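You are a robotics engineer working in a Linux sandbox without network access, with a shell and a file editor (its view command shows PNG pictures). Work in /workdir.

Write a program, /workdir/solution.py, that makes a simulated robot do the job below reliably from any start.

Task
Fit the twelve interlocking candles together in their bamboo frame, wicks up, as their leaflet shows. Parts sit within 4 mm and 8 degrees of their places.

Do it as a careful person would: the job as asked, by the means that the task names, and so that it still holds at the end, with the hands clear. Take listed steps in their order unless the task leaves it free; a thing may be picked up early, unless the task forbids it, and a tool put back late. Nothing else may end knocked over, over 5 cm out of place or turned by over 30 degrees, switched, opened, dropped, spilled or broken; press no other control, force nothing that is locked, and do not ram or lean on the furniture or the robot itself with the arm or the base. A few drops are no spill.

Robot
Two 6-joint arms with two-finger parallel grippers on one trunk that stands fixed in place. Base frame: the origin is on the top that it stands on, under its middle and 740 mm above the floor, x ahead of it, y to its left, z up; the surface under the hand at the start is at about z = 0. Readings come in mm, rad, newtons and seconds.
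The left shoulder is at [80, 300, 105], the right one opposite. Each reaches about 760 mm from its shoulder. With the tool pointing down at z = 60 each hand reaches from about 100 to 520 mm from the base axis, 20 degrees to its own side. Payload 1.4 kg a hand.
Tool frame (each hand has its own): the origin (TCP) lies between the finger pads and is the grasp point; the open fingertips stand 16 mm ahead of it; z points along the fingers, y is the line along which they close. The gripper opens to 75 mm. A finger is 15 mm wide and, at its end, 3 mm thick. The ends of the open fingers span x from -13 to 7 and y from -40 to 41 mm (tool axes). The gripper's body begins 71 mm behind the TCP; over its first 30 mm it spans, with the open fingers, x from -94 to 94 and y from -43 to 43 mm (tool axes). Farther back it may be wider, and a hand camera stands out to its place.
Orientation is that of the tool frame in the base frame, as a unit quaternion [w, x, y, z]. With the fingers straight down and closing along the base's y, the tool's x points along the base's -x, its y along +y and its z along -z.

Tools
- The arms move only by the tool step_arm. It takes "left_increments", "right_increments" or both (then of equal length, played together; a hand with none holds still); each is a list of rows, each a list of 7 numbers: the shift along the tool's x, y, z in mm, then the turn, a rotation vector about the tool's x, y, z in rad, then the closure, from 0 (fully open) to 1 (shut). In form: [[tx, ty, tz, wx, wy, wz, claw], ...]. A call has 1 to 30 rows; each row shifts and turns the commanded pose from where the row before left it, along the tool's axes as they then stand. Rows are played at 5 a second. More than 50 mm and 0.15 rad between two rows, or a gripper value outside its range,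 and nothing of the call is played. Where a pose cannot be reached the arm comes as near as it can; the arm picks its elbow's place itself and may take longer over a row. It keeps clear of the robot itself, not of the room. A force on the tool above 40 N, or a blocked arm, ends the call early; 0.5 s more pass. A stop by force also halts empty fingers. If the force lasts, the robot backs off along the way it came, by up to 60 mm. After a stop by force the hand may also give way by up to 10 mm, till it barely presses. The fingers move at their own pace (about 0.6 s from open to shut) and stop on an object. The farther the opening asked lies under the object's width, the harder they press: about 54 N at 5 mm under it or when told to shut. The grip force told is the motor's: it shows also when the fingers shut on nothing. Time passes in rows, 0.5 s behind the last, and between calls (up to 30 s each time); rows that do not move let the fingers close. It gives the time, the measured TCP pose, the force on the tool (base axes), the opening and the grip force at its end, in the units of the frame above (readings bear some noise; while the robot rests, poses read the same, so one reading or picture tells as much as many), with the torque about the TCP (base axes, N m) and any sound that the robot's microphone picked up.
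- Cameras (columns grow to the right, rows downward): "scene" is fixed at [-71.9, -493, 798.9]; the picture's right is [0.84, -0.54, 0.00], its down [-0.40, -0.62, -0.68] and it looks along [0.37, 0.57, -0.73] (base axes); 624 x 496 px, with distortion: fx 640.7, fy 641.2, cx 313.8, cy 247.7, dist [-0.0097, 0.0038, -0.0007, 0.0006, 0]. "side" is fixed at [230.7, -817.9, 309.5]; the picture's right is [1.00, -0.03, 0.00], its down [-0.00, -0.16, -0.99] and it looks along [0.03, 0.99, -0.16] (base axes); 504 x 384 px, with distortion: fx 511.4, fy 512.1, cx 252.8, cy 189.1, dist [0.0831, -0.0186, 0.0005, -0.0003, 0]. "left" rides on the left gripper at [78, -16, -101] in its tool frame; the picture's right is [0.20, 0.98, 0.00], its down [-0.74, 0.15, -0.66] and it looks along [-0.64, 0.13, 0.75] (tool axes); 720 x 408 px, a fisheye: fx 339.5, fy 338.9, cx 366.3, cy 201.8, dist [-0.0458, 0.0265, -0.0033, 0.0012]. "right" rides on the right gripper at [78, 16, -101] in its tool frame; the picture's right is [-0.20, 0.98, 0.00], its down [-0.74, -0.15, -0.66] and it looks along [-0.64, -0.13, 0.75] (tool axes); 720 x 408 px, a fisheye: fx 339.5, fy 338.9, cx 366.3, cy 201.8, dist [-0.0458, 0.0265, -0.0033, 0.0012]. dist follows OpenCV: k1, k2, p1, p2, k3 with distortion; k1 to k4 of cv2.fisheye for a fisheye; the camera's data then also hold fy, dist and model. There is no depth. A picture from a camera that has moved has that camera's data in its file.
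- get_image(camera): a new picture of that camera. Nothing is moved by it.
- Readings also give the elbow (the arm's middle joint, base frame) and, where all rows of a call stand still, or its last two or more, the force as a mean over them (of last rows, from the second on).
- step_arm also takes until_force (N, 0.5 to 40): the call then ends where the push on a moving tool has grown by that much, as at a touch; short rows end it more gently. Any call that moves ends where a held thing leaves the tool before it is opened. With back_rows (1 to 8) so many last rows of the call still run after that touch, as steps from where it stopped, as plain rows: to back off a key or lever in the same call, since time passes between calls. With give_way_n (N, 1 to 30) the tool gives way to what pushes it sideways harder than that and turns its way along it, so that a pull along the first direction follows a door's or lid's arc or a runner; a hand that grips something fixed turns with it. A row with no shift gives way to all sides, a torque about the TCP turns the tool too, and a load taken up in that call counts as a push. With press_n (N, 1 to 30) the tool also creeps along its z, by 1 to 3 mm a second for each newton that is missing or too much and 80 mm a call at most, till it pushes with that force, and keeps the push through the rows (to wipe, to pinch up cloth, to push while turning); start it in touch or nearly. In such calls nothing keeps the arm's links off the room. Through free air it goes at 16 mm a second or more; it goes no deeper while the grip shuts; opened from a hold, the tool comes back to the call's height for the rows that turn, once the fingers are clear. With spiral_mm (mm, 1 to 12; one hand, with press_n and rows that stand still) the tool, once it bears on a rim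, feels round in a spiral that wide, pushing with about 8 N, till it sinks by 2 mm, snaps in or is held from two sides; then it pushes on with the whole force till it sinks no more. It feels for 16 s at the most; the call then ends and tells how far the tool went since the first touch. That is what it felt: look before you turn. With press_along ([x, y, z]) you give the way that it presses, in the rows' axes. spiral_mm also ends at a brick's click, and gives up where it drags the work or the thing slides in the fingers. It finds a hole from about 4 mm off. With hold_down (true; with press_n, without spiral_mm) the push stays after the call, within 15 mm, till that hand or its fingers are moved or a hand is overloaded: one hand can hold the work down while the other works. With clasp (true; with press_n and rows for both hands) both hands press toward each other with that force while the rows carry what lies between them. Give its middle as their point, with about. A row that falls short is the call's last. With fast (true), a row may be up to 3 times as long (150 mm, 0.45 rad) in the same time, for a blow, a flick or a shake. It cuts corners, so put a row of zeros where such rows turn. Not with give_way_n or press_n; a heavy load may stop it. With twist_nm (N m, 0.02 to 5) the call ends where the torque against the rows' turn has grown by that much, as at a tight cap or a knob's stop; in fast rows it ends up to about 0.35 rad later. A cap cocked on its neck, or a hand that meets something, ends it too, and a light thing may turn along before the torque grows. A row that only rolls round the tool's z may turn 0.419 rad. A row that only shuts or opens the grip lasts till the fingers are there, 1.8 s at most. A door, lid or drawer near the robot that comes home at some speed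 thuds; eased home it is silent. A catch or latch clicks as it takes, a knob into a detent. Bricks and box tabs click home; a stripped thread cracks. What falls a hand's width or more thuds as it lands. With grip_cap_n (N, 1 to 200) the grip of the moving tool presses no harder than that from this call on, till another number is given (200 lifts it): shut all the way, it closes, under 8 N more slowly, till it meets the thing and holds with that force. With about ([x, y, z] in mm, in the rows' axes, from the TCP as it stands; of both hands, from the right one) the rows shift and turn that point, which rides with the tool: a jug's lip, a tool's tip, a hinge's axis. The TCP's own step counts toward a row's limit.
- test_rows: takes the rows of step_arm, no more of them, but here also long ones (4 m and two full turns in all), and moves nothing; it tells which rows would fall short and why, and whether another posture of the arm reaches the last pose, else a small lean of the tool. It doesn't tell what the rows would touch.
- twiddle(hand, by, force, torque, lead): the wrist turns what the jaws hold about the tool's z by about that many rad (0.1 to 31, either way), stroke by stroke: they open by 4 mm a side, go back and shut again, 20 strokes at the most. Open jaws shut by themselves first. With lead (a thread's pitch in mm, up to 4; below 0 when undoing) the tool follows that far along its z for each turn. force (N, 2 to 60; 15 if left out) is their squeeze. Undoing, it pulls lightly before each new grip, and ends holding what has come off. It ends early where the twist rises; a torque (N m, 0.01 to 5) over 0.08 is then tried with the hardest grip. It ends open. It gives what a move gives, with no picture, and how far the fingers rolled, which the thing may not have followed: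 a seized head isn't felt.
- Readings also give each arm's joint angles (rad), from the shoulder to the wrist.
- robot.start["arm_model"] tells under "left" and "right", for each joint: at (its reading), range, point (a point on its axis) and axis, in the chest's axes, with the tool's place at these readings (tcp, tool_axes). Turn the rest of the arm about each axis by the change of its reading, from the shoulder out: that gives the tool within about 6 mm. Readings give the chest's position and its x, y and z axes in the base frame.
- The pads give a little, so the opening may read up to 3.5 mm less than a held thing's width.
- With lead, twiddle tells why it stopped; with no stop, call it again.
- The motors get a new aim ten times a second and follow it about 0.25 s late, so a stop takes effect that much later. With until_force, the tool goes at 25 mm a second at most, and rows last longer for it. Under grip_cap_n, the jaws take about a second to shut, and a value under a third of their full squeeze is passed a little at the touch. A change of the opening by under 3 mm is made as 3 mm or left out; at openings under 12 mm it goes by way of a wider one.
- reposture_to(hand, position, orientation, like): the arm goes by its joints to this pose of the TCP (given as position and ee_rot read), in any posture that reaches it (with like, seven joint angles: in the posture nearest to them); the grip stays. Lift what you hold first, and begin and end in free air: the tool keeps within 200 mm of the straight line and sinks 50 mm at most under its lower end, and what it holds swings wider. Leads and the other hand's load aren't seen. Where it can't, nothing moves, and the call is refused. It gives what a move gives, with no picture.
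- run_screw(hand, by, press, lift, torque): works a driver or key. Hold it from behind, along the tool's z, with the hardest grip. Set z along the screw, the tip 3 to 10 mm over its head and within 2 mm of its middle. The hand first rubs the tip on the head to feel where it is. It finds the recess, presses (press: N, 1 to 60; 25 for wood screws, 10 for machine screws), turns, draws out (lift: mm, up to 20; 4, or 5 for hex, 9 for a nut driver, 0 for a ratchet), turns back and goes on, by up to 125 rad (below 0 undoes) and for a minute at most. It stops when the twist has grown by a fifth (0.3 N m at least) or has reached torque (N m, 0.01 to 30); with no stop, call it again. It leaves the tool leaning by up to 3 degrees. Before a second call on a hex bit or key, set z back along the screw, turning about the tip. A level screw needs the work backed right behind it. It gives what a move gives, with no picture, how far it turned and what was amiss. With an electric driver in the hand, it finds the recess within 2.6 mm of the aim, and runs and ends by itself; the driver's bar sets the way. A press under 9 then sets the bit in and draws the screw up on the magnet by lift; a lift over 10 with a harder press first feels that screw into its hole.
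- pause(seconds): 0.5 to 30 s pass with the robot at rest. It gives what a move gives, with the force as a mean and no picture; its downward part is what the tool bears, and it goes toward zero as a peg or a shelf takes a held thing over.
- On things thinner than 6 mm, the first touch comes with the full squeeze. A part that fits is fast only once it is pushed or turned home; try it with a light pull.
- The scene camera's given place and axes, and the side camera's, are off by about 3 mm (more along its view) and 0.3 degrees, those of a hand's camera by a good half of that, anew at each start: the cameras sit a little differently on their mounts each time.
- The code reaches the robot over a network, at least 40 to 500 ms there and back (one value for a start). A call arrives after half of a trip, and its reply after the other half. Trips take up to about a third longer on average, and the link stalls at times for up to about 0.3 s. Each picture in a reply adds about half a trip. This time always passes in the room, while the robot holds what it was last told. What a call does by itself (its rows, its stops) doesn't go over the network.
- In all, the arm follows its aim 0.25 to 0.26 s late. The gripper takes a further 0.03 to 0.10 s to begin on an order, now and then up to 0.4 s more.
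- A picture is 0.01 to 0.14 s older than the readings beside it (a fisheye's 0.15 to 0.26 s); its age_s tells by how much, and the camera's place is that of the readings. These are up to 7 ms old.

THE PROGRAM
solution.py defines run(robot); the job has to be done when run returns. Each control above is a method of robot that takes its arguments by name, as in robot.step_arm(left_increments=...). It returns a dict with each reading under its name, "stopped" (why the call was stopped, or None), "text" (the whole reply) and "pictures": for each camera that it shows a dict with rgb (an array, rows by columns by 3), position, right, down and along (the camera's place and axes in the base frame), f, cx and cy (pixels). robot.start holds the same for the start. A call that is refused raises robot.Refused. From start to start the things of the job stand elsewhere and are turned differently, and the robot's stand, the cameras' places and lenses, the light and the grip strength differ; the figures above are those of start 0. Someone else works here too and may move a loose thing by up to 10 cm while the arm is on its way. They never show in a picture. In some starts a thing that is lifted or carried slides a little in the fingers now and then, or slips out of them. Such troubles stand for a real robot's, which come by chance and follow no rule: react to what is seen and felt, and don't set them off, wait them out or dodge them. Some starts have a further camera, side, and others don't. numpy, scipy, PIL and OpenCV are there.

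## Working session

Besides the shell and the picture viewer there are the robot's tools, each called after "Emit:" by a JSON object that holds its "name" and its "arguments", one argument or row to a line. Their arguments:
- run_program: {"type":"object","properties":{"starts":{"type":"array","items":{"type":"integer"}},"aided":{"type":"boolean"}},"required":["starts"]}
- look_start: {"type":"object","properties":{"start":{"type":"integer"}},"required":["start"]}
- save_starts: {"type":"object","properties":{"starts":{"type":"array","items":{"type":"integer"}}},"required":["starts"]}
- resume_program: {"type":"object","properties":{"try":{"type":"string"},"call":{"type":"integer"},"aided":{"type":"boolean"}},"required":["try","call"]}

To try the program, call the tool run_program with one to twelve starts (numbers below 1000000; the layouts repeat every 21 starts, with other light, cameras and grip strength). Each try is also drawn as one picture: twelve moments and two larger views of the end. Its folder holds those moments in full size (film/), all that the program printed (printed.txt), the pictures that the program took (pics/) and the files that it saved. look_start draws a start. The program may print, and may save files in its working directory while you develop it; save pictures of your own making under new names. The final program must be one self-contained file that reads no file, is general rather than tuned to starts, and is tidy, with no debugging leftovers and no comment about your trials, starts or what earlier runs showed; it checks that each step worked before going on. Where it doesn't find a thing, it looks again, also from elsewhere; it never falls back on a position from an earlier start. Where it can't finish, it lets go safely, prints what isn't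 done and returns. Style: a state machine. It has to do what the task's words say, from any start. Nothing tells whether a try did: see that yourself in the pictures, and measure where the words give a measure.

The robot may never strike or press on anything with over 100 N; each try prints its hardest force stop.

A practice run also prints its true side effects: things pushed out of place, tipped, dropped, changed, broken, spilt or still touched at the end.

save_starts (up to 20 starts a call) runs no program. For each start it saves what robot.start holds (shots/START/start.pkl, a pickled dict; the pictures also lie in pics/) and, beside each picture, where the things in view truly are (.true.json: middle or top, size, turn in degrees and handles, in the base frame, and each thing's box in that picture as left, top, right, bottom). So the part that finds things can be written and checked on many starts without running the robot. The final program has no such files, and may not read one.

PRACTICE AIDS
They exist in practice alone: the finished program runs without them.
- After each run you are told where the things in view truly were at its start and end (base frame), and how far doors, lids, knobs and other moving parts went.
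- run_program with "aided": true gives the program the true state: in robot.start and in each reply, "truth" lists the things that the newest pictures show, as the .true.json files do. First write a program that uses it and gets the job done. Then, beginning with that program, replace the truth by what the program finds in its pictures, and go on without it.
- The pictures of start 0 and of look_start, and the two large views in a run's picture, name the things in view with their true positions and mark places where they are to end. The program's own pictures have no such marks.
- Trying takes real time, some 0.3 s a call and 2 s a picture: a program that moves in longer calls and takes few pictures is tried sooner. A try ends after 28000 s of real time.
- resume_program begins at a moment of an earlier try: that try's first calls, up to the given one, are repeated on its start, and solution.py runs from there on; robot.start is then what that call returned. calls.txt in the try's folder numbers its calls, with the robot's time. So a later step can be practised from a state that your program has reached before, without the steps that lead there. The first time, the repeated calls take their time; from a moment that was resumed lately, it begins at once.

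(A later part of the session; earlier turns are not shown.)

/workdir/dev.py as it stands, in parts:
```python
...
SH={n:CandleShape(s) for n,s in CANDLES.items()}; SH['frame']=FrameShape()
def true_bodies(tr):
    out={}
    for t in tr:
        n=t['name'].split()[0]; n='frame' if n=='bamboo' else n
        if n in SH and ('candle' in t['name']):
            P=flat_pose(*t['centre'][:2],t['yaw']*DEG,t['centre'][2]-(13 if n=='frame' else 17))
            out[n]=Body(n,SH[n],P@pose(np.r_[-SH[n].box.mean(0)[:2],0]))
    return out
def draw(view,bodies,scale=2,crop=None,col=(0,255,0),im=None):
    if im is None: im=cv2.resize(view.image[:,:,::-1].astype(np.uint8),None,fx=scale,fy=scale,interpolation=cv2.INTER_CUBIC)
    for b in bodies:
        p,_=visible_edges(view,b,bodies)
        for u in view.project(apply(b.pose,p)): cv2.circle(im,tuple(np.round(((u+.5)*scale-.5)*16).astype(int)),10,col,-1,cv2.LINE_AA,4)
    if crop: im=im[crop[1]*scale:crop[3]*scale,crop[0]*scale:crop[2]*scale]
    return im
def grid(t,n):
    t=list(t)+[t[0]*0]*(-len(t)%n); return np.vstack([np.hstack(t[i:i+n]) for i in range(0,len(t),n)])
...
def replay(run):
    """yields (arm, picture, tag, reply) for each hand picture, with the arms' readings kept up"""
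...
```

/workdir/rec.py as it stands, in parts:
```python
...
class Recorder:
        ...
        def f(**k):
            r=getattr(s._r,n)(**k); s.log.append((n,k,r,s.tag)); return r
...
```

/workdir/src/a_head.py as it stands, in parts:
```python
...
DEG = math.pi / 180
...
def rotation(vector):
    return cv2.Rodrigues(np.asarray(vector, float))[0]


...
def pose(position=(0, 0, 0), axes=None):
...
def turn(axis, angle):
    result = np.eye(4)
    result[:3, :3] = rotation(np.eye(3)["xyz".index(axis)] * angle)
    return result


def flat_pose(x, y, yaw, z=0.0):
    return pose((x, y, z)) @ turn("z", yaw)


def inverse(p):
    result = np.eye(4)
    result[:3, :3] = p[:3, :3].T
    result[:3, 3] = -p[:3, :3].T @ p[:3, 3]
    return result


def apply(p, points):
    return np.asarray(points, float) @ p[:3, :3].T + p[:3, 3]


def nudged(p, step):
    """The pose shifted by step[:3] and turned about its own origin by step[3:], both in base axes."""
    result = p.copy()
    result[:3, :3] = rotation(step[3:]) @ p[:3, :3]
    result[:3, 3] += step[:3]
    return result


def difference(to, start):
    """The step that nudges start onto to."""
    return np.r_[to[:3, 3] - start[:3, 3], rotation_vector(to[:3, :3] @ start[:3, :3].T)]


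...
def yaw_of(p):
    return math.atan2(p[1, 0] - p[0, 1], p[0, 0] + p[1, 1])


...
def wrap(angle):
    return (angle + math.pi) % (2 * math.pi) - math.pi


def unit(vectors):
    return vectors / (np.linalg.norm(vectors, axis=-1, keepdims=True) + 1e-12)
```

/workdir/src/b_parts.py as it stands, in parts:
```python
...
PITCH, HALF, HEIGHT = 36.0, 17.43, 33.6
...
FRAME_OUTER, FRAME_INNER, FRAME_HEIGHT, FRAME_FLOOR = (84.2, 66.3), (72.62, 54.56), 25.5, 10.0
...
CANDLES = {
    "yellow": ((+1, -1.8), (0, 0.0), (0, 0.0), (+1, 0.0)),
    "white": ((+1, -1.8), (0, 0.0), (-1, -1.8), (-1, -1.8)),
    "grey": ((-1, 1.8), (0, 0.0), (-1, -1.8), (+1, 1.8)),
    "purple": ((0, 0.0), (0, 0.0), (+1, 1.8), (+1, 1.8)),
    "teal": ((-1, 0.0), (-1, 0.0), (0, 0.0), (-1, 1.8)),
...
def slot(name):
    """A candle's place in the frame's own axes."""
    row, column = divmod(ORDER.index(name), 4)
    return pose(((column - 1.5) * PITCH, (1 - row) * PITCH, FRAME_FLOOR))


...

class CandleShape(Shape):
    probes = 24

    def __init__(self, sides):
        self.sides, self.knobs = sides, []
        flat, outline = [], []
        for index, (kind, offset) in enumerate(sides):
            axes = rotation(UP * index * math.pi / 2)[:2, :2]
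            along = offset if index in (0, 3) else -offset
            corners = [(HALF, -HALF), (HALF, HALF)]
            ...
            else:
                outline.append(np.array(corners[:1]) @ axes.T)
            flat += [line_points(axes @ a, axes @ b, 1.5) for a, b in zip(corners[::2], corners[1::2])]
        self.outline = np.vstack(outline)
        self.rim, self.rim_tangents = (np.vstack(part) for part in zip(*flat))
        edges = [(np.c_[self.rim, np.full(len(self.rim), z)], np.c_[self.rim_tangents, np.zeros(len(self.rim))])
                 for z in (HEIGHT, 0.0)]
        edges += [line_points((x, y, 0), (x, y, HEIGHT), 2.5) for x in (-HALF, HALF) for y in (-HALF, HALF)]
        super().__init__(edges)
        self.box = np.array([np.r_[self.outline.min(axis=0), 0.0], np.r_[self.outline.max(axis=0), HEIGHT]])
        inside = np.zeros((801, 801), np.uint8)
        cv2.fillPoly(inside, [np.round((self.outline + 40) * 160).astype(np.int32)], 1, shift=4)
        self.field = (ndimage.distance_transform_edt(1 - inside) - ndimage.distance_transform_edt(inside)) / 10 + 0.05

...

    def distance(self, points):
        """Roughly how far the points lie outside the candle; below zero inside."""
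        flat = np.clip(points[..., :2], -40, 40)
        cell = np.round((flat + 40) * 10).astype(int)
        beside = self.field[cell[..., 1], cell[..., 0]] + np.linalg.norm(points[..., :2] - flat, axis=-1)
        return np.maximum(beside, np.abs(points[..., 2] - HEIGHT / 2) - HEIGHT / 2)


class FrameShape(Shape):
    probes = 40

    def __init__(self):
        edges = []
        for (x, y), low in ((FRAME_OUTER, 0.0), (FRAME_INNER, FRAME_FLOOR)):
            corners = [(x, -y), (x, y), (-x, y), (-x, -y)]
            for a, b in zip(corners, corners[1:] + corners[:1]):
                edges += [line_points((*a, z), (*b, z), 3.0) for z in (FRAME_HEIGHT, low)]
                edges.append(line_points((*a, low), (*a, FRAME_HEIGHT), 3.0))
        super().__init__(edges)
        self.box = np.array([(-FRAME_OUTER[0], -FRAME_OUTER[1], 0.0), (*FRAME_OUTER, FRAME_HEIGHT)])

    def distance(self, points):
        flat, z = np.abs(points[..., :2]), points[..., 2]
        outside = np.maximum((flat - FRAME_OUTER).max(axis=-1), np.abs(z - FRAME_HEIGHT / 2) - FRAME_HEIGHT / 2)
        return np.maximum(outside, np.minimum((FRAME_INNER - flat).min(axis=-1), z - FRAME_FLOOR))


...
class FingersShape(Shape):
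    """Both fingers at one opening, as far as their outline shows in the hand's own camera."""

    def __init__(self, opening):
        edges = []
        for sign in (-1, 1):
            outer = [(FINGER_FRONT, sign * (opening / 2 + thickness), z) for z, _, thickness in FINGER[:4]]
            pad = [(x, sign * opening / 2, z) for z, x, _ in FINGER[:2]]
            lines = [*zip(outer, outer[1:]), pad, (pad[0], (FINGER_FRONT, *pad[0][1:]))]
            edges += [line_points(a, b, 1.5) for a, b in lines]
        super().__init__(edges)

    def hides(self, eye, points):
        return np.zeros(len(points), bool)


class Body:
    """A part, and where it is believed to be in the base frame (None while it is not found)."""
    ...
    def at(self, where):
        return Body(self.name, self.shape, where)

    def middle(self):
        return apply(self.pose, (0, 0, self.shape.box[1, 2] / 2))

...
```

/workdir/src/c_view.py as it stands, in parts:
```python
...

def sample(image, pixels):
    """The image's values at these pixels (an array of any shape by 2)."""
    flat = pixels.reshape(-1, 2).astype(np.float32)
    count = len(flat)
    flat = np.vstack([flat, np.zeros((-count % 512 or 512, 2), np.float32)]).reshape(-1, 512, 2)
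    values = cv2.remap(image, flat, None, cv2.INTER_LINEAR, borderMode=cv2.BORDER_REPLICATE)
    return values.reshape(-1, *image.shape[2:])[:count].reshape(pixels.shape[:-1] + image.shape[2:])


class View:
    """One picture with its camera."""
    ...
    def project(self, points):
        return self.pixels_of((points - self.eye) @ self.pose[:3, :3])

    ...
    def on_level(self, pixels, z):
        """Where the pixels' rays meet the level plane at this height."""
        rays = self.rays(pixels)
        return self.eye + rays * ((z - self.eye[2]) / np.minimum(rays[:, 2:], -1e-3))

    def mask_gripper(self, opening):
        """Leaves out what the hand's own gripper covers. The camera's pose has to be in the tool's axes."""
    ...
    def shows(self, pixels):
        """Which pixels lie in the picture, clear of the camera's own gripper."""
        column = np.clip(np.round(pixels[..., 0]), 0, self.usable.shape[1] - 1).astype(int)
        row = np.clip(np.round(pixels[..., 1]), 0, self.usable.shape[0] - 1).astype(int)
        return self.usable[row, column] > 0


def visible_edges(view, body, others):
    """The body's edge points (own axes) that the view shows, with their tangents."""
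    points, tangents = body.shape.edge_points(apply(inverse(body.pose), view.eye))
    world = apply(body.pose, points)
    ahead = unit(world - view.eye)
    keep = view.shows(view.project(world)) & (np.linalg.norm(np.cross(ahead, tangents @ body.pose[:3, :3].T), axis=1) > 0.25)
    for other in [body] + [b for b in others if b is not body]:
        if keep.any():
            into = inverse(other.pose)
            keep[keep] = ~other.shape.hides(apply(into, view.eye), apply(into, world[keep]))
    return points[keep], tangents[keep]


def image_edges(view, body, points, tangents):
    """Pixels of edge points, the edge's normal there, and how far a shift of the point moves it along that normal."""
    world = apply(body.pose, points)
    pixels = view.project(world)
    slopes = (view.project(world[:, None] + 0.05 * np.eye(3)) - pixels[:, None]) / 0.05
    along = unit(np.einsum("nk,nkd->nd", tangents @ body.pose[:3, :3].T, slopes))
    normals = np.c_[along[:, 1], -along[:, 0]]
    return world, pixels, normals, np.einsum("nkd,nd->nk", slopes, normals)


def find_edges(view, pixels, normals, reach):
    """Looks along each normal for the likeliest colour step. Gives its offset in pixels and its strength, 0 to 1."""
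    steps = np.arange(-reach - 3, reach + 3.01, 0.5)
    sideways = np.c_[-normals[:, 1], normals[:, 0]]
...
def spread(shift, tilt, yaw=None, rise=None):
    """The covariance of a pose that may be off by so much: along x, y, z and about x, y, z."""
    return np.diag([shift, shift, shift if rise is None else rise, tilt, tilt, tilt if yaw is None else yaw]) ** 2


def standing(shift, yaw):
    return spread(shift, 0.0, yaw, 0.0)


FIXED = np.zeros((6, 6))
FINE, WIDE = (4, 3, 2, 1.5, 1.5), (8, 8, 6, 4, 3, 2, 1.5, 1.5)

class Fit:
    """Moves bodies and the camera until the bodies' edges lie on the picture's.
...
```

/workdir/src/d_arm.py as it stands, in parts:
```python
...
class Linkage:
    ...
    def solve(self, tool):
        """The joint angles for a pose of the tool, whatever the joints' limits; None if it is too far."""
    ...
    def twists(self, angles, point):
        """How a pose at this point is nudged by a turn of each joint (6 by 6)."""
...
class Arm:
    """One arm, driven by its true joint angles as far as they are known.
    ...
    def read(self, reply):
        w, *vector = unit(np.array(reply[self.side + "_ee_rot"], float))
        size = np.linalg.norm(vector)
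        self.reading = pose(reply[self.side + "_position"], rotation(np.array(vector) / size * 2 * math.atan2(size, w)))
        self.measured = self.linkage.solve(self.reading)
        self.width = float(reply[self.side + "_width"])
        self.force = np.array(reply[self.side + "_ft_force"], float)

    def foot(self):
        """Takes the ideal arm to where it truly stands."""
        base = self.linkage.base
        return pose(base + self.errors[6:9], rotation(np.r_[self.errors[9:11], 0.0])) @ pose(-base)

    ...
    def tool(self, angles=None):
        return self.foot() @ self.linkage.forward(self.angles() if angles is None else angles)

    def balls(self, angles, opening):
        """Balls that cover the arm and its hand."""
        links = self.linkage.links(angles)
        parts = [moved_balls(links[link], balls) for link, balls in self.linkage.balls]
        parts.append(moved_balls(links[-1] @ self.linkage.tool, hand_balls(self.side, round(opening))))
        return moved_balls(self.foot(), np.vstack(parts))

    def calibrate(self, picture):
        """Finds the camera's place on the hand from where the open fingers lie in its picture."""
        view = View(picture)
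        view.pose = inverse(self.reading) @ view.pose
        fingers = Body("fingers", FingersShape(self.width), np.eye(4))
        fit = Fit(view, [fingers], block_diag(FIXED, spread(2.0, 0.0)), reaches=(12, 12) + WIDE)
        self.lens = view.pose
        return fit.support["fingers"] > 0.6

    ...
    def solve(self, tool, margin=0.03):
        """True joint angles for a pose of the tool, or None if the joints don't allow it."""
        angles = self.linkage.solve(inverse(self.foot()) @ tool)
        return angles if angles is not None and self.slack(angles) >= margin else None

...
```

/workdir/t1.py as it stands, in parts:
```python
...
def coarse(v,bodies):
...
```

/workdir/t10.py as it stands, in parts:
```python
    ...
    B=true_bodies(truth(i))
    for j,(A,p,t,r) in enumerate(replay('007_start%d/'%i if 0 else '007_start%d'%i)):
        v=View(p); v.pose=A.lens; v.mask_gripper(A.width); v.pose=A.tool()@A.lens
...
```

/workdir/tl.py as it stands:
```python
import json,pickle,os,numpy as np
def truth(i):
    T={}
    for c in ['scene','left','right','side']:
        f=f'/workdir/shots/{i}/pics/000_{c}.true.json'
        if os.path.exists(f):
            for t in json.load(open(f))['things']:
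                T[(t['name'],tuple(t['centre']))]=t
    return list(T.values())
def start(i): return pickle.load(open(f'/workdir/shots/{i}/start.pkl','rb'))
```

```bash
cd /workdir && python3 - <<'EOF'
s=open('src/c_view.py').read()
s=s.replace('''        return self.usable[row, column] > 0

''','''        return self.usable[row, column] > 0

    @functools.cached_property
    def tint(self):
        """Each pixel's colour against the table's: brightness, red over green, blue over both (all as logarithms)."""
        tint = np.log(cv2.GaussianBlur(self.image, (0, 0), 1.2) + 10) @ TINT_AXES
        pixels = self.project(level_grid(np.arange(80, 500, 6), np.arange(-120, 420, 6), 0.0))
        seen = sample(tint, pixels)[self.shows(pixels)]
        table = np.array([5.0, -0.07, -0.14], np.float32)
        for width in (0.1, 0.07, 0.05, 0.04, 0.04):
            weight = np.exp(-0.5 * (((seen - table) / (0.45, width, 1.5 * width)) ** 2).sum(axis=1))
            table = (weight @ seen + table) / (weight.sum() + 1)
        return tint - table.astype(np.float32)

    @functools.cached_property
    def response(self):
        """For each of eight directions, how well each pixel passes for an edge across it: about -0.3 to 0.7."""
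        soft = cv2.GaussianBlur(self.image, (0, 0), 1.3)
        across, down = cv2.Sobel(soft, -1, 1, 0) / 8, cv2.Sobel(soft, -1, 0, 1) / 8
        xx, xy, yy = (np.einsum("rck,rck->rc", a, b) for a, b in ((across, across), (across, down), (down, down)))
        maps = []
        for angle in np.arange(8) * math.pi / 8:
            c, s = math.cos(angle), math.sin(angle)
            power = np.maximum(c * c * xx + 2 * c * s * xy + s * s * yy, 0)
            size = np.sqrt(power)
            maps.append((size / (size + 5) * (power / (xx + yy + 1e-6)) ** 2 - 0.25) * self.usable)
        return np.array(maps, np.float32)

''',1)
s=s.replace('''def sample(image, pixels):''','''TINT_AXES = np.array([[1 / 3, 1, -0.5], [1 / 3, -1, -0.5], [1 / 3, 0, 1]], np.float32)


def level_grid(xs, ys, z):
    return np.stack(np.broadcast_arrays(np.asarray(xs, float)[:, None], np.asarray(ys, float), z), -1)


def sample(image, pixels):''')
open('src/c_view.py','w').write(s)
EOF
cat > t11.py <<'EOF'
from dev import *
from t1 import coarse
out=[];tiles=[]
for i in range(11):
    B=true_bodies(truth(i))
    for j,(A,p,t,r) in enumerate(replay('007_start%d'%i)):
        v=View(p); v.pose=A.lens; v.mask_gripper(A.width); v.pose=A.tool()@A.lens
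        if j==i%9:
            T=v.tint; m=np.exp(-.5*((T[...,1]/.035)**2+(T[...,2]/.06)**2)); tiles.append(cv2.resize(np.hstack([v.image[:,:,::-1],np.dstack([m*255]*3)]).astype(np.uint8),None,fx=.6,fy=.6,interpolation=cv2.INTER_AREA))
        bs=[b.at(b.pose) for b in B.values() if np.linalg.norm(b.middle()-v.eye)<450 and len(visible_edges(v,b,[])[0])>100]
        if len(bs)<2: continue
        coarse(v,bs); f=Fit(v,bs,block_diag(*[standing(.4,.4*DEG)]*len(bs),spread(15,6*DEG)),reaches=(12,12,10)+WIDE)
        good=[b for b in bs if f.support[b.name]>.6]
        if len(good)<2: continue
        for b in good:
            z=b.shape.box[1,2] if b.name!='frame' else 10
            P=apply(b.pose,[(x,y,z) for x in (-14,-11,-8,8,11,14) for y in (-14,-11,-8,8,11,14)]); u=v.project(P)
            if v.shows(u).mean()>.8: out.append((b.name,np.median(sample(v.tint,u[v.shows(u)]),0)))
cv2.imwrite('v/a.png',grid(tiles[:10],2))
for n in SH:
    F=np.array([o[1] for o in out if o[0]==n]); print(n,len(F),F.mean(0),F.std(0),F.min(0),F.max(0))
EOF
python3 t11.py
```

```text
yellow 37 [-0.2   0.26 -0.76] [0.15 0.02 0.16] [-0.49  0.21 -0.95] [ 0.07  0.31 -0.43]
white 29 [0.25 0.08 0.03] [0.11 0.01 0.02] [0.09 0.07 0.  ] [0.53 0.1  0.09]
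grey 33 [-0.4   0.01  0.15] [0.17 0.01 0.03] [-0.71 -0.01  0.06] [-0.01  0.05  0.21]
purple 36 [-0.13  0.28  0.22] [0.09 0.02 0.01] [-0.3   0.24  0.19] [0.09 0.31 0.24]
teal 31 [-0.22 -0.46  0.38] [0.1  0.05 0.02] [-0.37 -0.51  0.3 ] [-0.   -0.31  0.42]
pink 30 [ 0.01  0.36 -0.02] [0.11 0.03 0.03] [-0.23  0.29 -0.08] [0.25 0.4  0.04]
green 33 [-0.51 -0.07 -0.35] [0.13 0.01 0.05] [-0.73 -0.09 -0.4 ] [-0.22 -0.06 -0.17]
orange 36 [-0.29  0.53 -0.65] [0.13 0.04 0.12] [-0.51  0.42 -0.79] [ 0.04  0.57 -0.39]
blue 29 [-0.34 -0.16  0.58] [0.14 0.05 0.08] [-0.59 -0.21  0.4 ] [-0.07 -0.07  0.67]
brown 33 [-0.64  0.33 -0.28] [0.16 0.05 0.1 ] [-0.84  0.21 -0.39] [-0.21  0.39 -0.06]
red 37 [-0.58  0.79 -0.35] [0.19 0.11 0.1 ] [-0.87  0.48 -0.46] [-0.07  0.89 -0.1 ]
black 32 [-0.93  0.08  0.06] [0.16 0.01 0.04] [-1.19  0.05 -0.01] [-0.4   0.1   0.12]
frame 35 [-0.33  0.3  -0.42] [0.24 0.07 0.15] [-1.12  0.08 -0.58] [-0.02  0.36  0.04]
```

View /workdir/v/a.png

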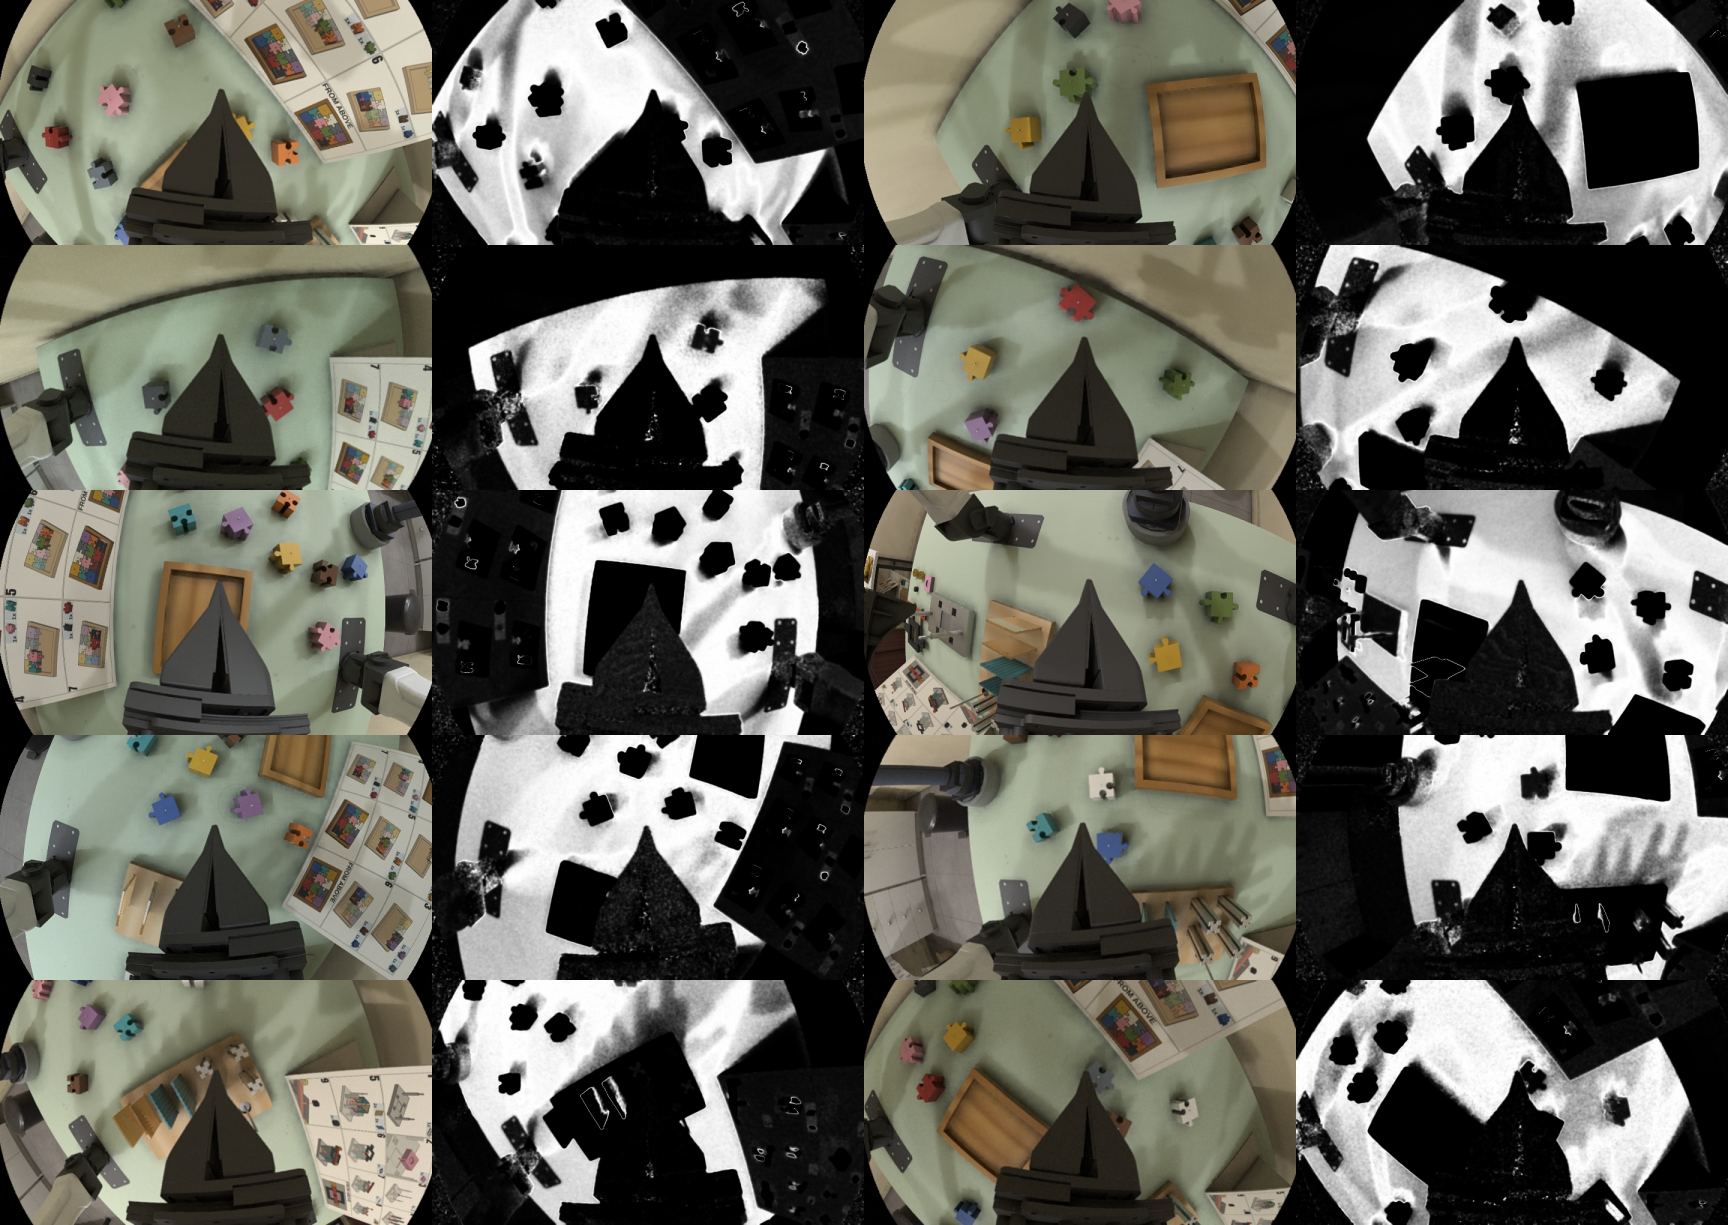

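```bash
cd /workdir && cat > src/e_find.py <<'EOF'


# ---------------------------------------------------------------- finding parts in a picture

# Each part's colour against the table's, as View.tint tells it.
COLOURS = {
    "yellow": (-0.2, 0.26, -0.72), "white": (0.22, 0.08, 0.03), "grey": (-0.38, 0.01, 0.15), "purple": (-0.15, 0.28, 0.22),
    "teal": (-0.25, -0.44, 0.37), "pink": (0.0, 0.36, -0.02), "green": (-0.5, -0.07, -0.33), "orange": (-0.3, 0.52, -0.62),
    "blue": (-0.35, -0.16, 0.56), "brown": (-0.64, 0.32, -0.26), "red": (-0.55, 0.75, -0.32), "black": (-0.92, 0.08, 0.06),
    "frame": (-0.33, 0.31, -0.44),
}
TABLE_XS, TABLE_YS = np.arange(-60.0, 700, 4), np.arange(-520.0, 600, 4)


def likeness(tint, name):
    """How well these colours pass for the part's, 0 to 1. Shade changes their brightness and glare pales them."""
    colour = np.array(COLOURS[name], np.float32)
    off, depth = tint - colour, np.linalg.norm(colour[1:])
    along = off[..., 1:] @ colour[1:] / depth
    across = (off[..., 1] * colour[2] - off[..., 2] * colour[1]) / depth
    return np.exp(-0.5 * ((off[..., 0] / 0.33) ** 2 + (along / (0.03 + 0.26 * depth)) ** 2 + (across / (0.04 + 0.09 * depth)) ** 2))


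def is_table(tint):
    return (np.abs(tint[..., 0] + 0.15) < 0.65) & (np.abs(tint[..., 1] + 0.015) < 0.06) & (np.abs(tint[..., 2] + 0.02) < 0.14)


def colour_match(view, body, others=()):
    """How well what shows of the body has its colour; None if too little of it shows."""
    points = apply(body.pose, body.shape.swatches)
    keep = view.shows(view.project(points))
    for other in others:
        keep &= ~other.hides(view.eye, points)
    if keep.sum() < 5:
        return None
    return float(np.percentile(likeness(sample(view.tint, view.project(points[keep])), body.name), 65))


def search(view, body, yaws, radius, others=()):
    """The body turned by one of the yaws and shifted within the radius, so that its edges match the picture best."""
    stride = 1.7 * np.linalg.norm(body.middle() - view.eye) / view.focal[0]
    span = np.arange(-round(radius / stride), round(radius / stride) + 1) * stride
    shifts = level_grid(span, span, 0.0).reshape(-1, 3)
    shifts = shifts[np.linalg.norm(shifts, axis=1) <= radius + stride / 2]
    rows, columns = view.usable.shape
    best, best_score = None, 0.0
    for yaw in yaws:
        trial = body.at(nudged(body.pose, (0, 0, 0, 0, 0, yaw)))
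        points, tangents = visible_edges(view, trial, others)
        if len(points) < 30:
            continue
        thin = 1 + len(points) // 200
        world, pixels, normals, _ = image_edges(view, trial, points[::thin], tangents[::thin])
        slopes = view.project(world[:, None] + np.eye(3)) - pixels[:, None]
        moved = (pixels[:, None] + 0.5 + shifts @ slopes).astype(np.int32)
        direction = np.round(np.arctan2(normals[:, 1], normals[:, 0]) * 8 / math.pi).astype(np.int32) % 8
        cells = (direction[:, None] * rows + np.clip(moved[..., 1], 0, rows - 1)) * columns + np.clip(moved[..., 0], 0, columns - 1)
        scores = thin * view.response.ravel()[cells].sum(axis=0)
        if scores.max() > best_score:
            best, best_score = body.at(pose(shifts[scores.argmax()]) @ trial.pose), scores.max()
    return best


def confirm(view, body, others=(), loose=1.0):
    """Fits the body alone, which changes its pose. Gives the share of its edges that were found, and their number."""
    fit = Fit(view, [body], block_diag(spread(4.0, 1.5 * DEG * loose, 5 * DEG, 4.0 * loose), FIXED), others=others, reaches=MIDDLING)
    match = colour_match(view, body, others)
    return (fit.support[body.name] if match is None or match > 0.2 else 0.0), fit.count[body.name]


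def track(view, body, others=(), radius=6.0, loose=1.0):
    """The body as the view shows it near its expected pose, or None."""
    for found in (body.at(body.pose), None):
        found = found or search(view, body, np.array([-5, 0, 5]) * DEG, radius, others)
        if found:
            support, count = confirm(view, found, others, loose)
            if support > 0.68 and count >= 60:
                return found
    return None


def colour_spots(view, name, level):
    """Places at this height where the picture has a patch of the part's colour that is big enough, best first."""
    size = 21 if name == "frame" else 7
    pixels = view.project(level_grid(TABLE_XS, TABLE_YS, level))
    near = np.hypot(TABLE_XS[:, None] - view.eye[0], TABLE_YS - view.eye[1]) < 60 + 1.5 * view.eye[2]
    share = cv2.blur(likeness(sample(view.tint, pixels), name) * view.shows(pixels) * near, (size, size))
    spots = []
    while len(spots) < 4 and share.max() > 0.22:
        i, j = np.unravel_index(share.argmax(), share.shape)
        spots.append(np.array([TABLE_XS[i], TABLE_YS[j], level]))
        share[np.hypot(TABLE_XS[:, None] - TABLE_XS[i], TABLE_YS - TABLE_YS[j]) < 6 * size] = 0
    return spots


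def stands_free(view, spot):
    """Whether a fair part of the ring round this spot is bare table."""
    angles = np.linspace(0, 2 * math.pi, 36, endpoint=False)
    pixels = view.project(spot + 42 * np.c_[np.cos(angles), np.sin(angles), 0 * angles])
    return is_table(sample(view.tint, pixels[view.shows(pixels)])).sum() >= 9


def detect(view, body, spot, others=(), loose=1.0):
    """The body standing upright near the spot, turned in any way; with its support. (None, 0) if it isn't there."""
    start = body.at(flat_pose(*spot[:2], 0.0))
    if body.name == "frame":
        rough = search(view, start, np.arange(0, 180, 4) * DEG, 55.0, others)
        turns = [0]
    else:
        rough = search(view, start, np.arange(0, 360, 7.5) * DEG, 18.0, others)
        turns = [0, 90, 180, 270]
    best, best_support = None, 0.0
    for angle in turns if rough else ():
        found = search(view, rough, (angle + np.array([-4, 0, 4])) * DEG, 8.0 if body.name == "frame" else 3.0, others)
        if found:
            support, count = confirm(view, found, others, loose)
            if support > best_support and count >= 0.4 * len(body.shape.points):
                best, best_support = found, support
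    return best, best_support
EOF
cat > src/f_map.py <<'EOF'


# ---------------------------------------------------------------- the map of the parts

PLANAR = [0, 1, 5]


def fit_floor(view, body):
    """The error that is left in a fitted pose however many edges it has, since edges are never seen quite true."""
    way = body.middle() - view.eye
    pixel, size = np.linalg.norm(way) / view.focal[0], body.shape.box[1, 1] - body.shape.box[0, 1]
    depth = 0.3 * pixel / size * way
    return block_diag(np.outer(depth, depth) + (0.2 * pixel) ** 2 * np.eye(3), (0.3 * pixel / size) ** 2 * np.eye(3))


class Map:
    """Where the parts stand and what the arms' readings miss, in one Kalman filter."""

    def __init__(self, arms):
        self.arms = arms
        self.frame = Body("frame", FrameShape())
        self.candles = {name: Body(name, CandleShape(sides)) for name, sides in CANDLES.items()}
        self.bodies = [*self.candles.values(), self.frame]
        self.placed = []
        size = len(Arm.ERROR_SPREAD)
        self.rows = {arm: np.arange(size) + i * size for i, arm in enumerate(arms)}
        self.rows.update({body: np.arange(3) + len(arms) * size + 3 * i for i, body in enumerate(self.bodies)})
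        self.covariance = np.diag(np.r_[np.tile(Arm.ERROR_SPREAD, len(arms)), np.ones(3 * len(self.bodies))] ** 2)

    def known(self):
        return [body for body in self.bodies if body.pose is not None]

    def put(self, body, where, shift=60.0, yaw=20 * DEG):
        """Starts the body's estimate afresh."""
        body.pose, rows = where, self.rows[body]
        self.covariance[rows, :] = self.covariance[:, rows] = 0.0
        self.covariance[rows, rows] = np.array([shift, shift, yaw]) ** 2

    def loosen(self, bodies, shift, yaw):
        """Allows for these bodies having moved as one."""
        effect = np.zeros((len(self.covariance), 3))
        for body in bodies:
            x, y = body.pose[:2, 3] - bodies[0].pose[:2, 3]
            effect[self.rows[body]] = np.array([(1, 0, -y), (0, 1, x), (0, 0, 1)]) * (shift, shift, yaw)
        self.covariance += effect @ effect.T

    def doubt(self, arm, measured):
        """How unsure the height and the tilt of the arm's camera are: about 1 once the arm is well known."""
        slopes = arm.error_slopes(measured + arm.errors[:6])
        variance = np.diag(slopes @ self.covariance[np.ix_(self.rows[arm], self.rows[arm])] @ slopes.T)
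        return float(np.clip(math.sqrt(max(variance[2] / 16, variance[3:5].max() / (1.5 * DEG) ** 2)), 1.0, 4.0))

    def absorb(self, arm, measured, view, carried=(), wanted=()):
        """Finds the parts in a picture that the arm took at these joint readings, and learns from them.

        Gives the names of the parts that were seen. Afterwards the view holds its camera's fitted pose."""
        view.pose = arm.tool(measured + arm.errors[:6]) @ arm.lens
        loose, seen, start = self.doubt(arm, measured), {}, view.pose
        in_hand = [body.name for body in carried]
        for group in (self.candles.values(), [self.frame]):
            hiding = [body.at(view.pose @ inverse(start) @ body.pose) for body in carried]
            for body in group:
                if body.name not in in_hand:
                    others = [seen.get(other, other) for other in self.known() if other is not body] + hiding
                    found = self.locate(view, body, others, loose)
                    if found:
                        seen[body] = found
            if seen:
                fit, slopes = self.fit(arm, measured, view, seen, hiding, arm.errors)
        if seen:
            self.update(fit, slopes)
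            arm.play = arm.linkage.solve(inverse(arm.foot()) @ view.pose @ inverse(arm.lens)) - measured - arm.errors[:6]
        return [body.name for body in seen]

    def locate(self, view, body, others, loose):
        """The body as the view shows it: near its place on the map, or else wherever its colour is."""
        if body.pose is not None and np.linalg.norm(body.middle() - view.eye) < 480:
            found = track(view, body, others, loose=loose)
            if found:
                return found
        if body.name in self.placed:
            return None
        for spot in colour_spots(view, body.name, HEIGHT if body is not self.frame else FRAME_HEIGHT):
            if body is not self.frame and not stands_free(view, spot):
                continue
            found, support = detect(view, body, spot, others, loose)
            if support > (0.66 if body is self.frame else 0.74):
                self.adopt(view, body, found, loose)
                return found
        return None

    def adopt(self, view, body, found, loose):
        """Takes a body that was found afresh onto the map, unless it is there already."""
        middle = view.on_level(view.project(found.middle()), body.shape.box[1, 2] / 2)[0]
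        where = flat_pose(*middle[:2], yaw_of(found.pose))
        if body.pose is not None:
            if body is self.frame and abs(wrap(yaw_of(where) - yaw_of(body.pose))) > math.pi / 2:
                where, found.pose = where @ turn("z", math.pi), found.pose @ turn("z", math.pi)
            step = difference(where, body.pose)
            if np.linalg.norm(step[:3]) < 12 * loose ** 2 and np.linalg.norm(step[3:]) < 8 * DEG:
                return
        if body is self.frame:
            for name in self.placed:
                self.put(self.candles[name], where @ slot(name), 5.0, 3 * DEG)
        self.put(body, where)

    def fit(self, arm, measured, view, seen, hiding, errors):
        """Fits the camera and the seen bodies together, starting from their single fits."""
        angles = measured + errors[:6]
        slopes = np.zeros((6 * len(seen) + 6, len(self.covariance)))
        for i, body in enumerate(seen):
            slopes[6 * i + np.array(PLANAR), self.rows[body]] = 1.0
        slopes[-6:, self.rows[arm]] = arm.error_slopes(angles)
        play = slopes[-6:, self.rows[arm][:6]] * Arm.PLAY_SPREAD
        covariance = slopes @ self.covariance @ slopes.T + block_diag(
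            *(fit_floor(view, found) for found in seen.values()), play @ play.T + spread(0.4, 0.05 * DEG))
        priors = [body.pose for body in seen] + [arm.tool(angles) @ arm.lens]
        hiding = hiding + [body for body in self.known() if body not in seen]
        return Fit(view, list(seen.values()), covariance, priors, hiding), slopes

    def update(self, fit, slopes):
        reach = self.covariance @ slopes.T
        step = reach @ fit.pull
        self.covariance -= reach @ fit.stiffness @ reach.T
        self.covariance = (self.covariance + self.covariance.T) / 2
        for arm in self.arms:
            arm.errors = arm.errors + step[self.rows[arm]]
            self.covariance[self.rows[arm], self.rows[arm]] += (0.02 * Arm.ERROR_SPREAD) ** 2
        for body in self.known():
            x, y, yaw = step[self.rows[body]]
            body.pose = nudged(body.pose, (x, y, 0, 0, 0, yaw))
EOF
python3 - <<'EOF'
s=open('src/b_parts.py').read()
s=s.replace('''        inside = np.zeros((801, 801), np.uint8)''','''        self.swatches = np.array([(x, y, HEIGHT) for x in (-14, -9, -4, 4, 9, 14) for y in (-14, -9, -4, 4, 9, 14)])
        inside = np.zeros((801, 801), np.uint8)''')
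s=s.replace('''(*FRAME_OUTER, FRAME_HEIGHT)])
''','''(*FRAME_OUTER, FRAME_HEIGHT)])
        self.swatches = np.array([(x, y, FRAME_HEIGHT) for x in np.linspace(-78, 78, 12) for y in (-60, 60)])
''')
s=s.replace('''    def distance(self, points):
        return self.shape.distance(apply(inverse(self.pose), points))''','''    def distance(self, points):
        return self.shape.distance(apply(inverse(self.pose), points))

    def hides(self, eye, points):
        """Which points lie behind this body, seen from the eye."""
        way, rays = self.middle() - eye, unit(points - eye)
        if not len(points) or np.linalg.norm(way - (rays @ way)[:, None] * rays, axis=1).min() > self.shape.radius:
            return np.zeros(len(points), bool)
        into = inverse(self.pose)
        return self.shape.hides(apply(into, eye), apply(into, points))''')
s=s.replace("class CandleShape(Shape):\n    probes = 24","class CandleShape(Shape):\n    probes, radius = 24, 34.0").replace("class FrameShape(Shape):\n    probes = 40","class FrameShape(Shape):\n    probes, radius = 40, 109.0")
s=s.replace('''own camera."""

    def __init__(self, opening):''','''own camera."""
    radius = 0.0

    def __init__(self, opening):''').replace('''        super().__init__(edges)

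    def hides(self, eye, points):
        return np.zeros(len(points), bool)
''','''        super().__init__(edges)
        self.box = np.zeros((2, 3))
''')
open('src/b_parts.py','w').write(s)
s=open('src/c_view.py').read()
s=s.replace('''        if keep.any():
            into = inverse(other.pose)
            keep[keep] = ~other.shape.hides(apply(into, view.eye), apply(into, world[keep]))
''','''        keep[keep] = ~other.hides(view.eye, world[keep])
''').replace("FINE, WIDE = (4, 3, 2, 1.5, 1.5), (8, 8, 6, 4, 3, 2, 1.5, 1.5)","FINE, MIDDLING, WIDE = (3, 2, 2, 1.5, 1.5), (5, 4, 3, 2, 1.5), (12, 12, 8, 8, 6, 4, 3, 2, 1.5, 1.5)")
open('src/c_view.py','w').write(s)
s=open('src/d_arm.py').read()
s=s.replace("reaches=(12, 12) + WIDE","reaches=WIDE")
s=s.replace('''    def balls(self, angles, opening):''','''    def error_slopes(self, angles):
        """How the camera's pose is nudged by each of the errors."""
        eye = (self.tool(angles) @ self.lens)[:3, 3]
        tilts = [np.r_[np.cross(axis, eye - self.linkage.base), axis] for axis in np.eye(3)[:2]]
        return np.c_[self.linkage.twists(angles, apply(inverse(self.foot()), eye)), np.eye(6)[:, :3], np.array(tilts).T]

    def view_of(self, picture):
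        view = View(picture)
        view.pose = self.lens
        view.mask_gripper(self.width)
        view.pose = self.tool() @ self.lens
        return view

    def balls(self, angles, opening):''')
open('src/d_arm.py','w').write(s)
EOF
cat >> dev.py <<'EOF'
def against_truth(M,B):
    """rigid planar alignment of the map to the truth; per-body errors"""
    ks=[b for b in M.known() if b.name in B]; P=np.array([b.pose[:2,3] for b in ks]); Q=np.array([B[b.name].pose[:2,3] for b in ks])
    ok=np.linalg.norm(P-Q-np.median(P-Q,0),axis=1)<30
    p=P-P[ok].mean(0); q=Q-Q[ok].mean(0); a=np.arctan2(np.cross(p[ok],q[ok]).sum(),(p[ok]*q[ok]).sum()); R=rotation((0,0,a))[:2,:2]
    E={b.name:(np.linalg.norm(R@pp-qq),wrap((yaw_of(b.pose)+a-yaw_of(B[b.name].pose))*(2 if b.name=='frame' else 1))/DEG/(2 if b.name=='frame' else 1)) for b,pp,qq in zip(ks,p,q)}
    return a/DEG,(Q[ok]-P[ok]).mean(0),E
EOF
cat > t12.py <<'EOF'
from dev import *
import time,warnings; warnings.simplefilter('ignore',DeprecationWarning)
for i in map(int,sys.argv[1:]):
    B=true_bodies(truth(i)); M=None; S=[]; t0=time.time()
    for A,p,t,r in replay('007_start%d'%i): S.append((A,A.measured.copy(),A.view_of(p)))
    M=Map([S[0][0],S[-1][0]])
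    for ps in range(2):
        out=[]
        for A,q,v in S:
            seen=M.absorb(A,q,v); out.append(len(seen))
            if len(sys.argv)==2: print(A.side,seen,A.play/DEG,round(time.time()-t0,1))
        a,d,E=against_truth(M,B)
        print(i,out,'missing',[b.name for b in M.bodies if b.pose is None],'gauge',round(a,1),d.round(),'max err',np.abs(list(E.values())).max(0),[n for n,e in E.items() if e[0]>3 or abs(e[1])>3],round(time.time()-t0,1))
    print('   ',[np.r_[A.errors[:6]/DEG,A.errors[6:9],A.errors[9:]/DEG].round(1) for A in M.arms])
    pickle.dump(([b.pose for b in M.bodies],[v.pose for A,q,v in S],[A.errors for A in M.arms]),open('v/map%d.pkl'%i,'wb'))
EOF
python3 t12.py 5
```

```text
left ['yellow', 'purple', 'teal', 'green', 'orange', 'blue', 'frame'] [ 0.   -0.    0.01 -0.01  0.01  0.01] 3.0
left ['grey', 'purple', 'teal', 'brown', 'red', 'black', 'frame'] [-0.01 -0.07 -0.04 -0.1  -0.11  0.03] 4.2
left ['grey', 'pink', 'brown', 'red', 'black', 'frame'] [-0.   -0.   -0.04  0.03 -0.04  0.01] 4.7
left ['yellow', 'grey', 'pink', 'green', 'orange', 'blue', 'red', 'frame'] [ 0.02 -0.02 -0.03 -0.2   0.06 -0.04] 5.6
left ['yellow', 'purple', 'teal', 'green', 'orange', 'blue', 'brown', 'frame'] [-0.22  0.01  0.    0.09  0.32 -0.23] 6.9
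left ['yellow', 'green', 'orange', 'blue', 'frame'] [-0.15  0.06 -0.01  0.1   0.55 -0.04] 8.1
right ['white', 'purple', 'teal'] [-0.    0.01 -0.02  0.01 -0.    0.01] 10.1
right ['yellow', 'white', 'blue'] [-0.03 -0.03 -0.07 -0.01  0.14  0.07] 11.3
right ['yellow', 'white', 'blue'] [ 0.01  0.04 -0.05  0.03 -0.03 -0.17] 13.7
5 [7, 7, 6, 8, 8, 5, 3, 3, 3] missing [] gauge 0.2 [-3. -1.] max err [1.11 1.  ] [] 13.7
left ['yellow', 'grey', 'purple', 'teal', 'green', 'orange', 'blue', 'brown', 'frame'] [ 0.06  0.1  -0.04  0.18 -0.15  0.09] 15.2
left ['grey', 'purple', 'teal', 'brown', 'red', 'black', 'frame'] [ 0.04 -0.05  0.   -0.15 -0.25  0.02] 15.9
left ['grey', 'pink', 'brown', 'red', 'black', 'frame'] [ 0.07  0.   -0.07  0.09 -0.16  0.08] 16.2
left ['yellow', 'grey', 'pink', 'green', 'orange', 'blue', 'red', 'frame'] [ 0.08 -0.04 -0.03 -0.19 -0.02  0.02] 17.0
left ['yellow', 'purple', 'teal', 'green', 'orange', 'blue', 'brown', 'frame'] [-0.22  0.01  0.    0.08  0.36 -0.23] 18.1
left ['yellow', 'green', 'orange', 'blue', 'frame'] [-0.15  0.05 -0.01  0.11  0.5  -0.05] 19.5
right ['white', 'purple', 'teal'] [ 0.   -0.    0.03  0.01 -0.09  0.  ] 21.2
right ['yellow', 'white', 'blue'] [-0.   -0.02 -0.03 -0.04  0.17  0.11] 22.3
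right ['yellow', 'white', 'blue'] [ 0.02  0.04 -0.03  0.03 -0.04 -0.13] 24.6
5 [9, 7, 6, 8, 8, 5, 3, 3, 3] missing [] gauge 0.2 [-3. -1.] max err [1.12 0.99] [] 24.6
    [array([ 0. ,  0.5,  0.2, -1.6,  0. ,  1.5, -1.3,  2.6,  0.6, -0.1, -0.7]), array([-0.2,  0.7, -1.1,  0.2, -0.5, -0. ,  0.6, -1. ,  2.1, -0.4, -0.5])]
```

```bash
cd /workdir; export OMP_NUM_THREADS=1 OPENBLAS_NUM_THREADS=1; (python3 t12.py 0 1 2 3 4 5 > v/o1.txt &  python3 t12.py 6 7 8 9 10 > v/o2.txt; wait); cat v/o1.txt v/o2.txt
```

```text
0 [6, 4, 3, 5, 5, 5, 5, 7, 5] missing [] gauge -0.7 [ 1. -1.] max err [0.94 0.56] [] 13.6
0 [6, 5, 3, 5, 6, 6, 6, 7, 5] missing [] gauge -0.7 [ 1. -1.] max err [0.93 0.55] [] 22.1
    [array([-0.2,  0.7,  0.7,  2.3,  1.7,  0.7,  9.8, -2.2,  0.2,  0. , -0.8]), array([  0.8,  -0.1,  -0.4,  -3.4,   0.9,  -2.8, -10.7,  -2.2,   0.9,  -0.4,  -0.5])]
1 [5, 6, 7, 8, 8, 5, 2, 3, 2] missing ['white'] gauge -0.2 [-6. -1.] max err [1.37 0.57] [] 12.9
1 [6, 6, 7, 9, 8, 5, 4, 4, 2] missing [] gauge -0.3 [-6. -2.] max err [1.35 0.57] [] 22.7
    [array([-0.2,  1. ,  0.3, -2.6,  0.7,  0.3, -2.3, -0.3,  1.1, -0.4, -1.1]), array([ 0.1, -0.5, -0.7, -1.9,  0.6, -0.3,  1.1,  2.7,  1. , -0.4, -0.2])]
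2 [6, 3, 3, 5, 6, 4, 7, 8, 7] missing [] gauge 0.5 [-2.  4.] max err [1.76 0.61] [] 14.7
2 [8, 4, 3, 6, 7, 4, 8, 8, 7] missing [] gauge 0.5 [-2.  4.] max err [1.72 0.6 ] [] 25.0
    [array([-0.1,  0.3, -0.5, -2.5, -2.6, -0.3, -6.7,  4.4,  0.7,  0.2, -0.3]), array([-0.8,  0.7, -0.1,  1.8,  0.5, -1. ,  7.6, -0. ,  1.9, -0.1, -0.8])]
3 [7, 6, 3, 5, 6, 4, 5, 6, 5] missing [] gauge -0.5 [ 7. -1.] max err [1.19 0.56] [] 12.7
3 [7, 7, 3, 5, 7, 5, 5, 6, 5] missing [] gauge -0.5 [ 7. -1.] max err [1.08 0.51] [] 23.6
    [array([-0.4,  0.4,  1. ,  1.9,  1.2, -1.8,  4.6, -3.8,  0.5, -0.3, -0.8]), array([ 0.2,  1.2, -0.4,  0.3,  1.3,  0.8, -3.3,  0.1,  1. , -0.2, -1.5])]
4 [7, 6, 6, 9, 8, 5, 2, 2, 2] missing [] gauge -0.1 [-1. -0.] max err [1.06 0.61] [] 14.4
4 [8, 7, 6, 10, 8, 5, 2, 2, 2] missing [] gauge -0.1 [-2. -1.] max err [1.04 0.61] [] 25.3
    [array([ 0.4,  0.7, -0.5, -0.8,  0.9,  1.5, -2.4,  1.7,  0.4, -0.4, -0.5]), array([ 0.3,  0.2, -0.5, -0.3,  1.2, -0.6,  2.1,  0.2,  1.2, -0.5, -0.4])]
5 [7, 7, 6, 8, 8, 5, 3, 3, 3] missing [] gauge 0.2 [-3. -1.] max err [1.1 1. ] [] 13.8
5 [9, 7, 6, 8, 9, 5, 3, 3, 3] missing [] gauge 0.2 [-3. -1.] max err [1.11 0.99] [] 25.4
    [array([ 0. ,  0.5,  0.2, -1.6,  0. ,  1.5, -1.3,  2.6,  0.7, -0.1, -0.7]), array([-0.2,  0.7, -1.1,  0.2, -0.5, -0. ,  0.5, -1. ,  2.1, -0.4, -0.5])]
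6 [6, 7, 4, 4, 7, 4, 6, 7, 6] missing [] gauge -0.4 [ 4. -1.] max err [0.87 0.75] [] 12.0
6 [7, 7, 4, 4, 8, 4, 7, 7, 6] missing [] gauge -0.4 [ 3. -1.] max err [1.11 0.76] [] 20.4
    [array([-0.7,  0.2,  0.5,  1.8,  0.1, -0.3,  6.5, -0.6, -0. ,  0.1, -0.5]), array([-0.6,  1. , -0.2, -2. , -2.4,  0. , -7.2, -3.4,  2.1,  0. , -1.3])]
7 [9, 5, 3, 6, 5, 7, 3, 5, 6] missing [] gauge -0.1 [5. 1.] max err [1.32 0.52] [] 14.4
7 [10, 6, 3, 6, 6, 7, 4, 5, 6] missing [] gauge -0.1 [5. 0.] max err [1.16 0.49] [] 24.6
    [array([-0.2,  1. , -0.1,  1.3,  0.7, -2.2,  1. , -2.8, -2. , -0.2, -1.1]), array([-0.4,  0.7,  0.6,  0.2,  0.1, -1. ,  0.4, -2.3,  3.4, -0.8, -1.3])]
8 [8, 6, 4, 6, 7, 5, 4, 5, 5] missing [] gauge 0.4 [2. 2.] max err [1.37 0.54] [] 12.1
8 [10, 7, 4, 6, 7, 5, 5, 5, 5] missing [] gauge 0.4 [3. 2.] max err [1.28 0.52] [] 20.9
    [array([ 0.2,  1.1,  0.1, -0.5, -0.3, -1.4, -1.7, -1. ,  0.8, -0.2, -1.2]), array([-0.4,  0.4,  0.4,  1.3,  1.8, -1.8,  2.8,  1.8,  0.8, -0.5, -1. ])]
9 [6, 5, 2, 6, 5, 6, 5, 5, 4] missing ['white'] gauge -0.1 [12. -0.] max err [1.1  0.87] [] 13.4
9 [9, 5, 4, 6, 6, 6, 5, 5, 4] missing ['white'] gauge -0.1 [12. -0.] max err [1.11 0.58] [] 23.1
    [array([ 0.4,  0.4,  0.6,  2.3,  1.2,  0. ,  1.1,  0.3, -0.6, -0. , -0.7]), array([-0.1,  0.6,  0.4,  2.5, -0. ,  1.9,  2.1, -4.5,  1.5, -0.1, -0.9])]
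10 [7, 5, 3, 5, 6, 5, 5, 7, 4] missing [] gauge 0.3 [2. 2.] max err [410.93  89.53] ['grey', 'black'] 11.6
10 [8, 5, 3, 4, 5, 5, 5, 6, 4] missing [] gauge 0.3 [1. 2.] max err [0.9  0.76] [] 22.8
    [array([ 0.2, -0.3, -0.3, -0.2,  0.3, -1.8, -1.5, -1.6,  0.2,  0. ,  0.3]), array([ 0. ,  1.1, -0.2,  1. ,  1.6, -2. ,  2.2,  1.9,  1.8, -0.3, -1.2])]
```

```bash
cd /workdir && cat > t13.py <<'EOF'
from dev import *
i=int(sys.argv[1]); name=sys.argv[2]; B=true_bodies(truth(i)); bp,vp,er=pickle.load(open('v/map%d.pkl'%i,'rb')); T=[]
for (A,p,t,r),P in zip(replay('007_start%d'%i),vp):
    v=A.view_of(p); v.pose=P; u=v.project(B[name].middle())
    if v.shows(u):
        sp=colour_spots(v,name,HEIGHT); print([(s[:2],stands_free(v,s)) for s in sp],np.linalg.norm(v.eye-B[name].middle()))
        f,s=detect(v,B[name],B[name].middle()); print(s,f and (len(visible_edges(v,f,[])[0]),len(f.shape.points),colour_match(v,f)))
        im=cv2.copyMakeBorder(draw(v,[f] if f else [],3),150,150,150,150,0); x,y=(u*3).astype(int); T.append(im[y:y+300,x:x+300])
cv2.imwrite('v/a.png',np.hstack(T))
EOF
python3 t13.py 9 white
```

```text
[(array([696.,  12.]), np.True_), (array([652.,  20.]), np.True_), (array([536., 176.]), np.True_), (array([608.,  28.]), np.True_)] 368.9768222400333
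0.8551793779645648 (224, 304, 0.636988639831543)
[(array([ 648., -348.]), np.False_), (array([ 696., -364.]), np.False_), (array([540.,  36.]), np.True_), (array([584.,  52.]), np.False_)] 426.4453482503514
0.8641197769730179 (216, 304, 0.8677221536636353)
```

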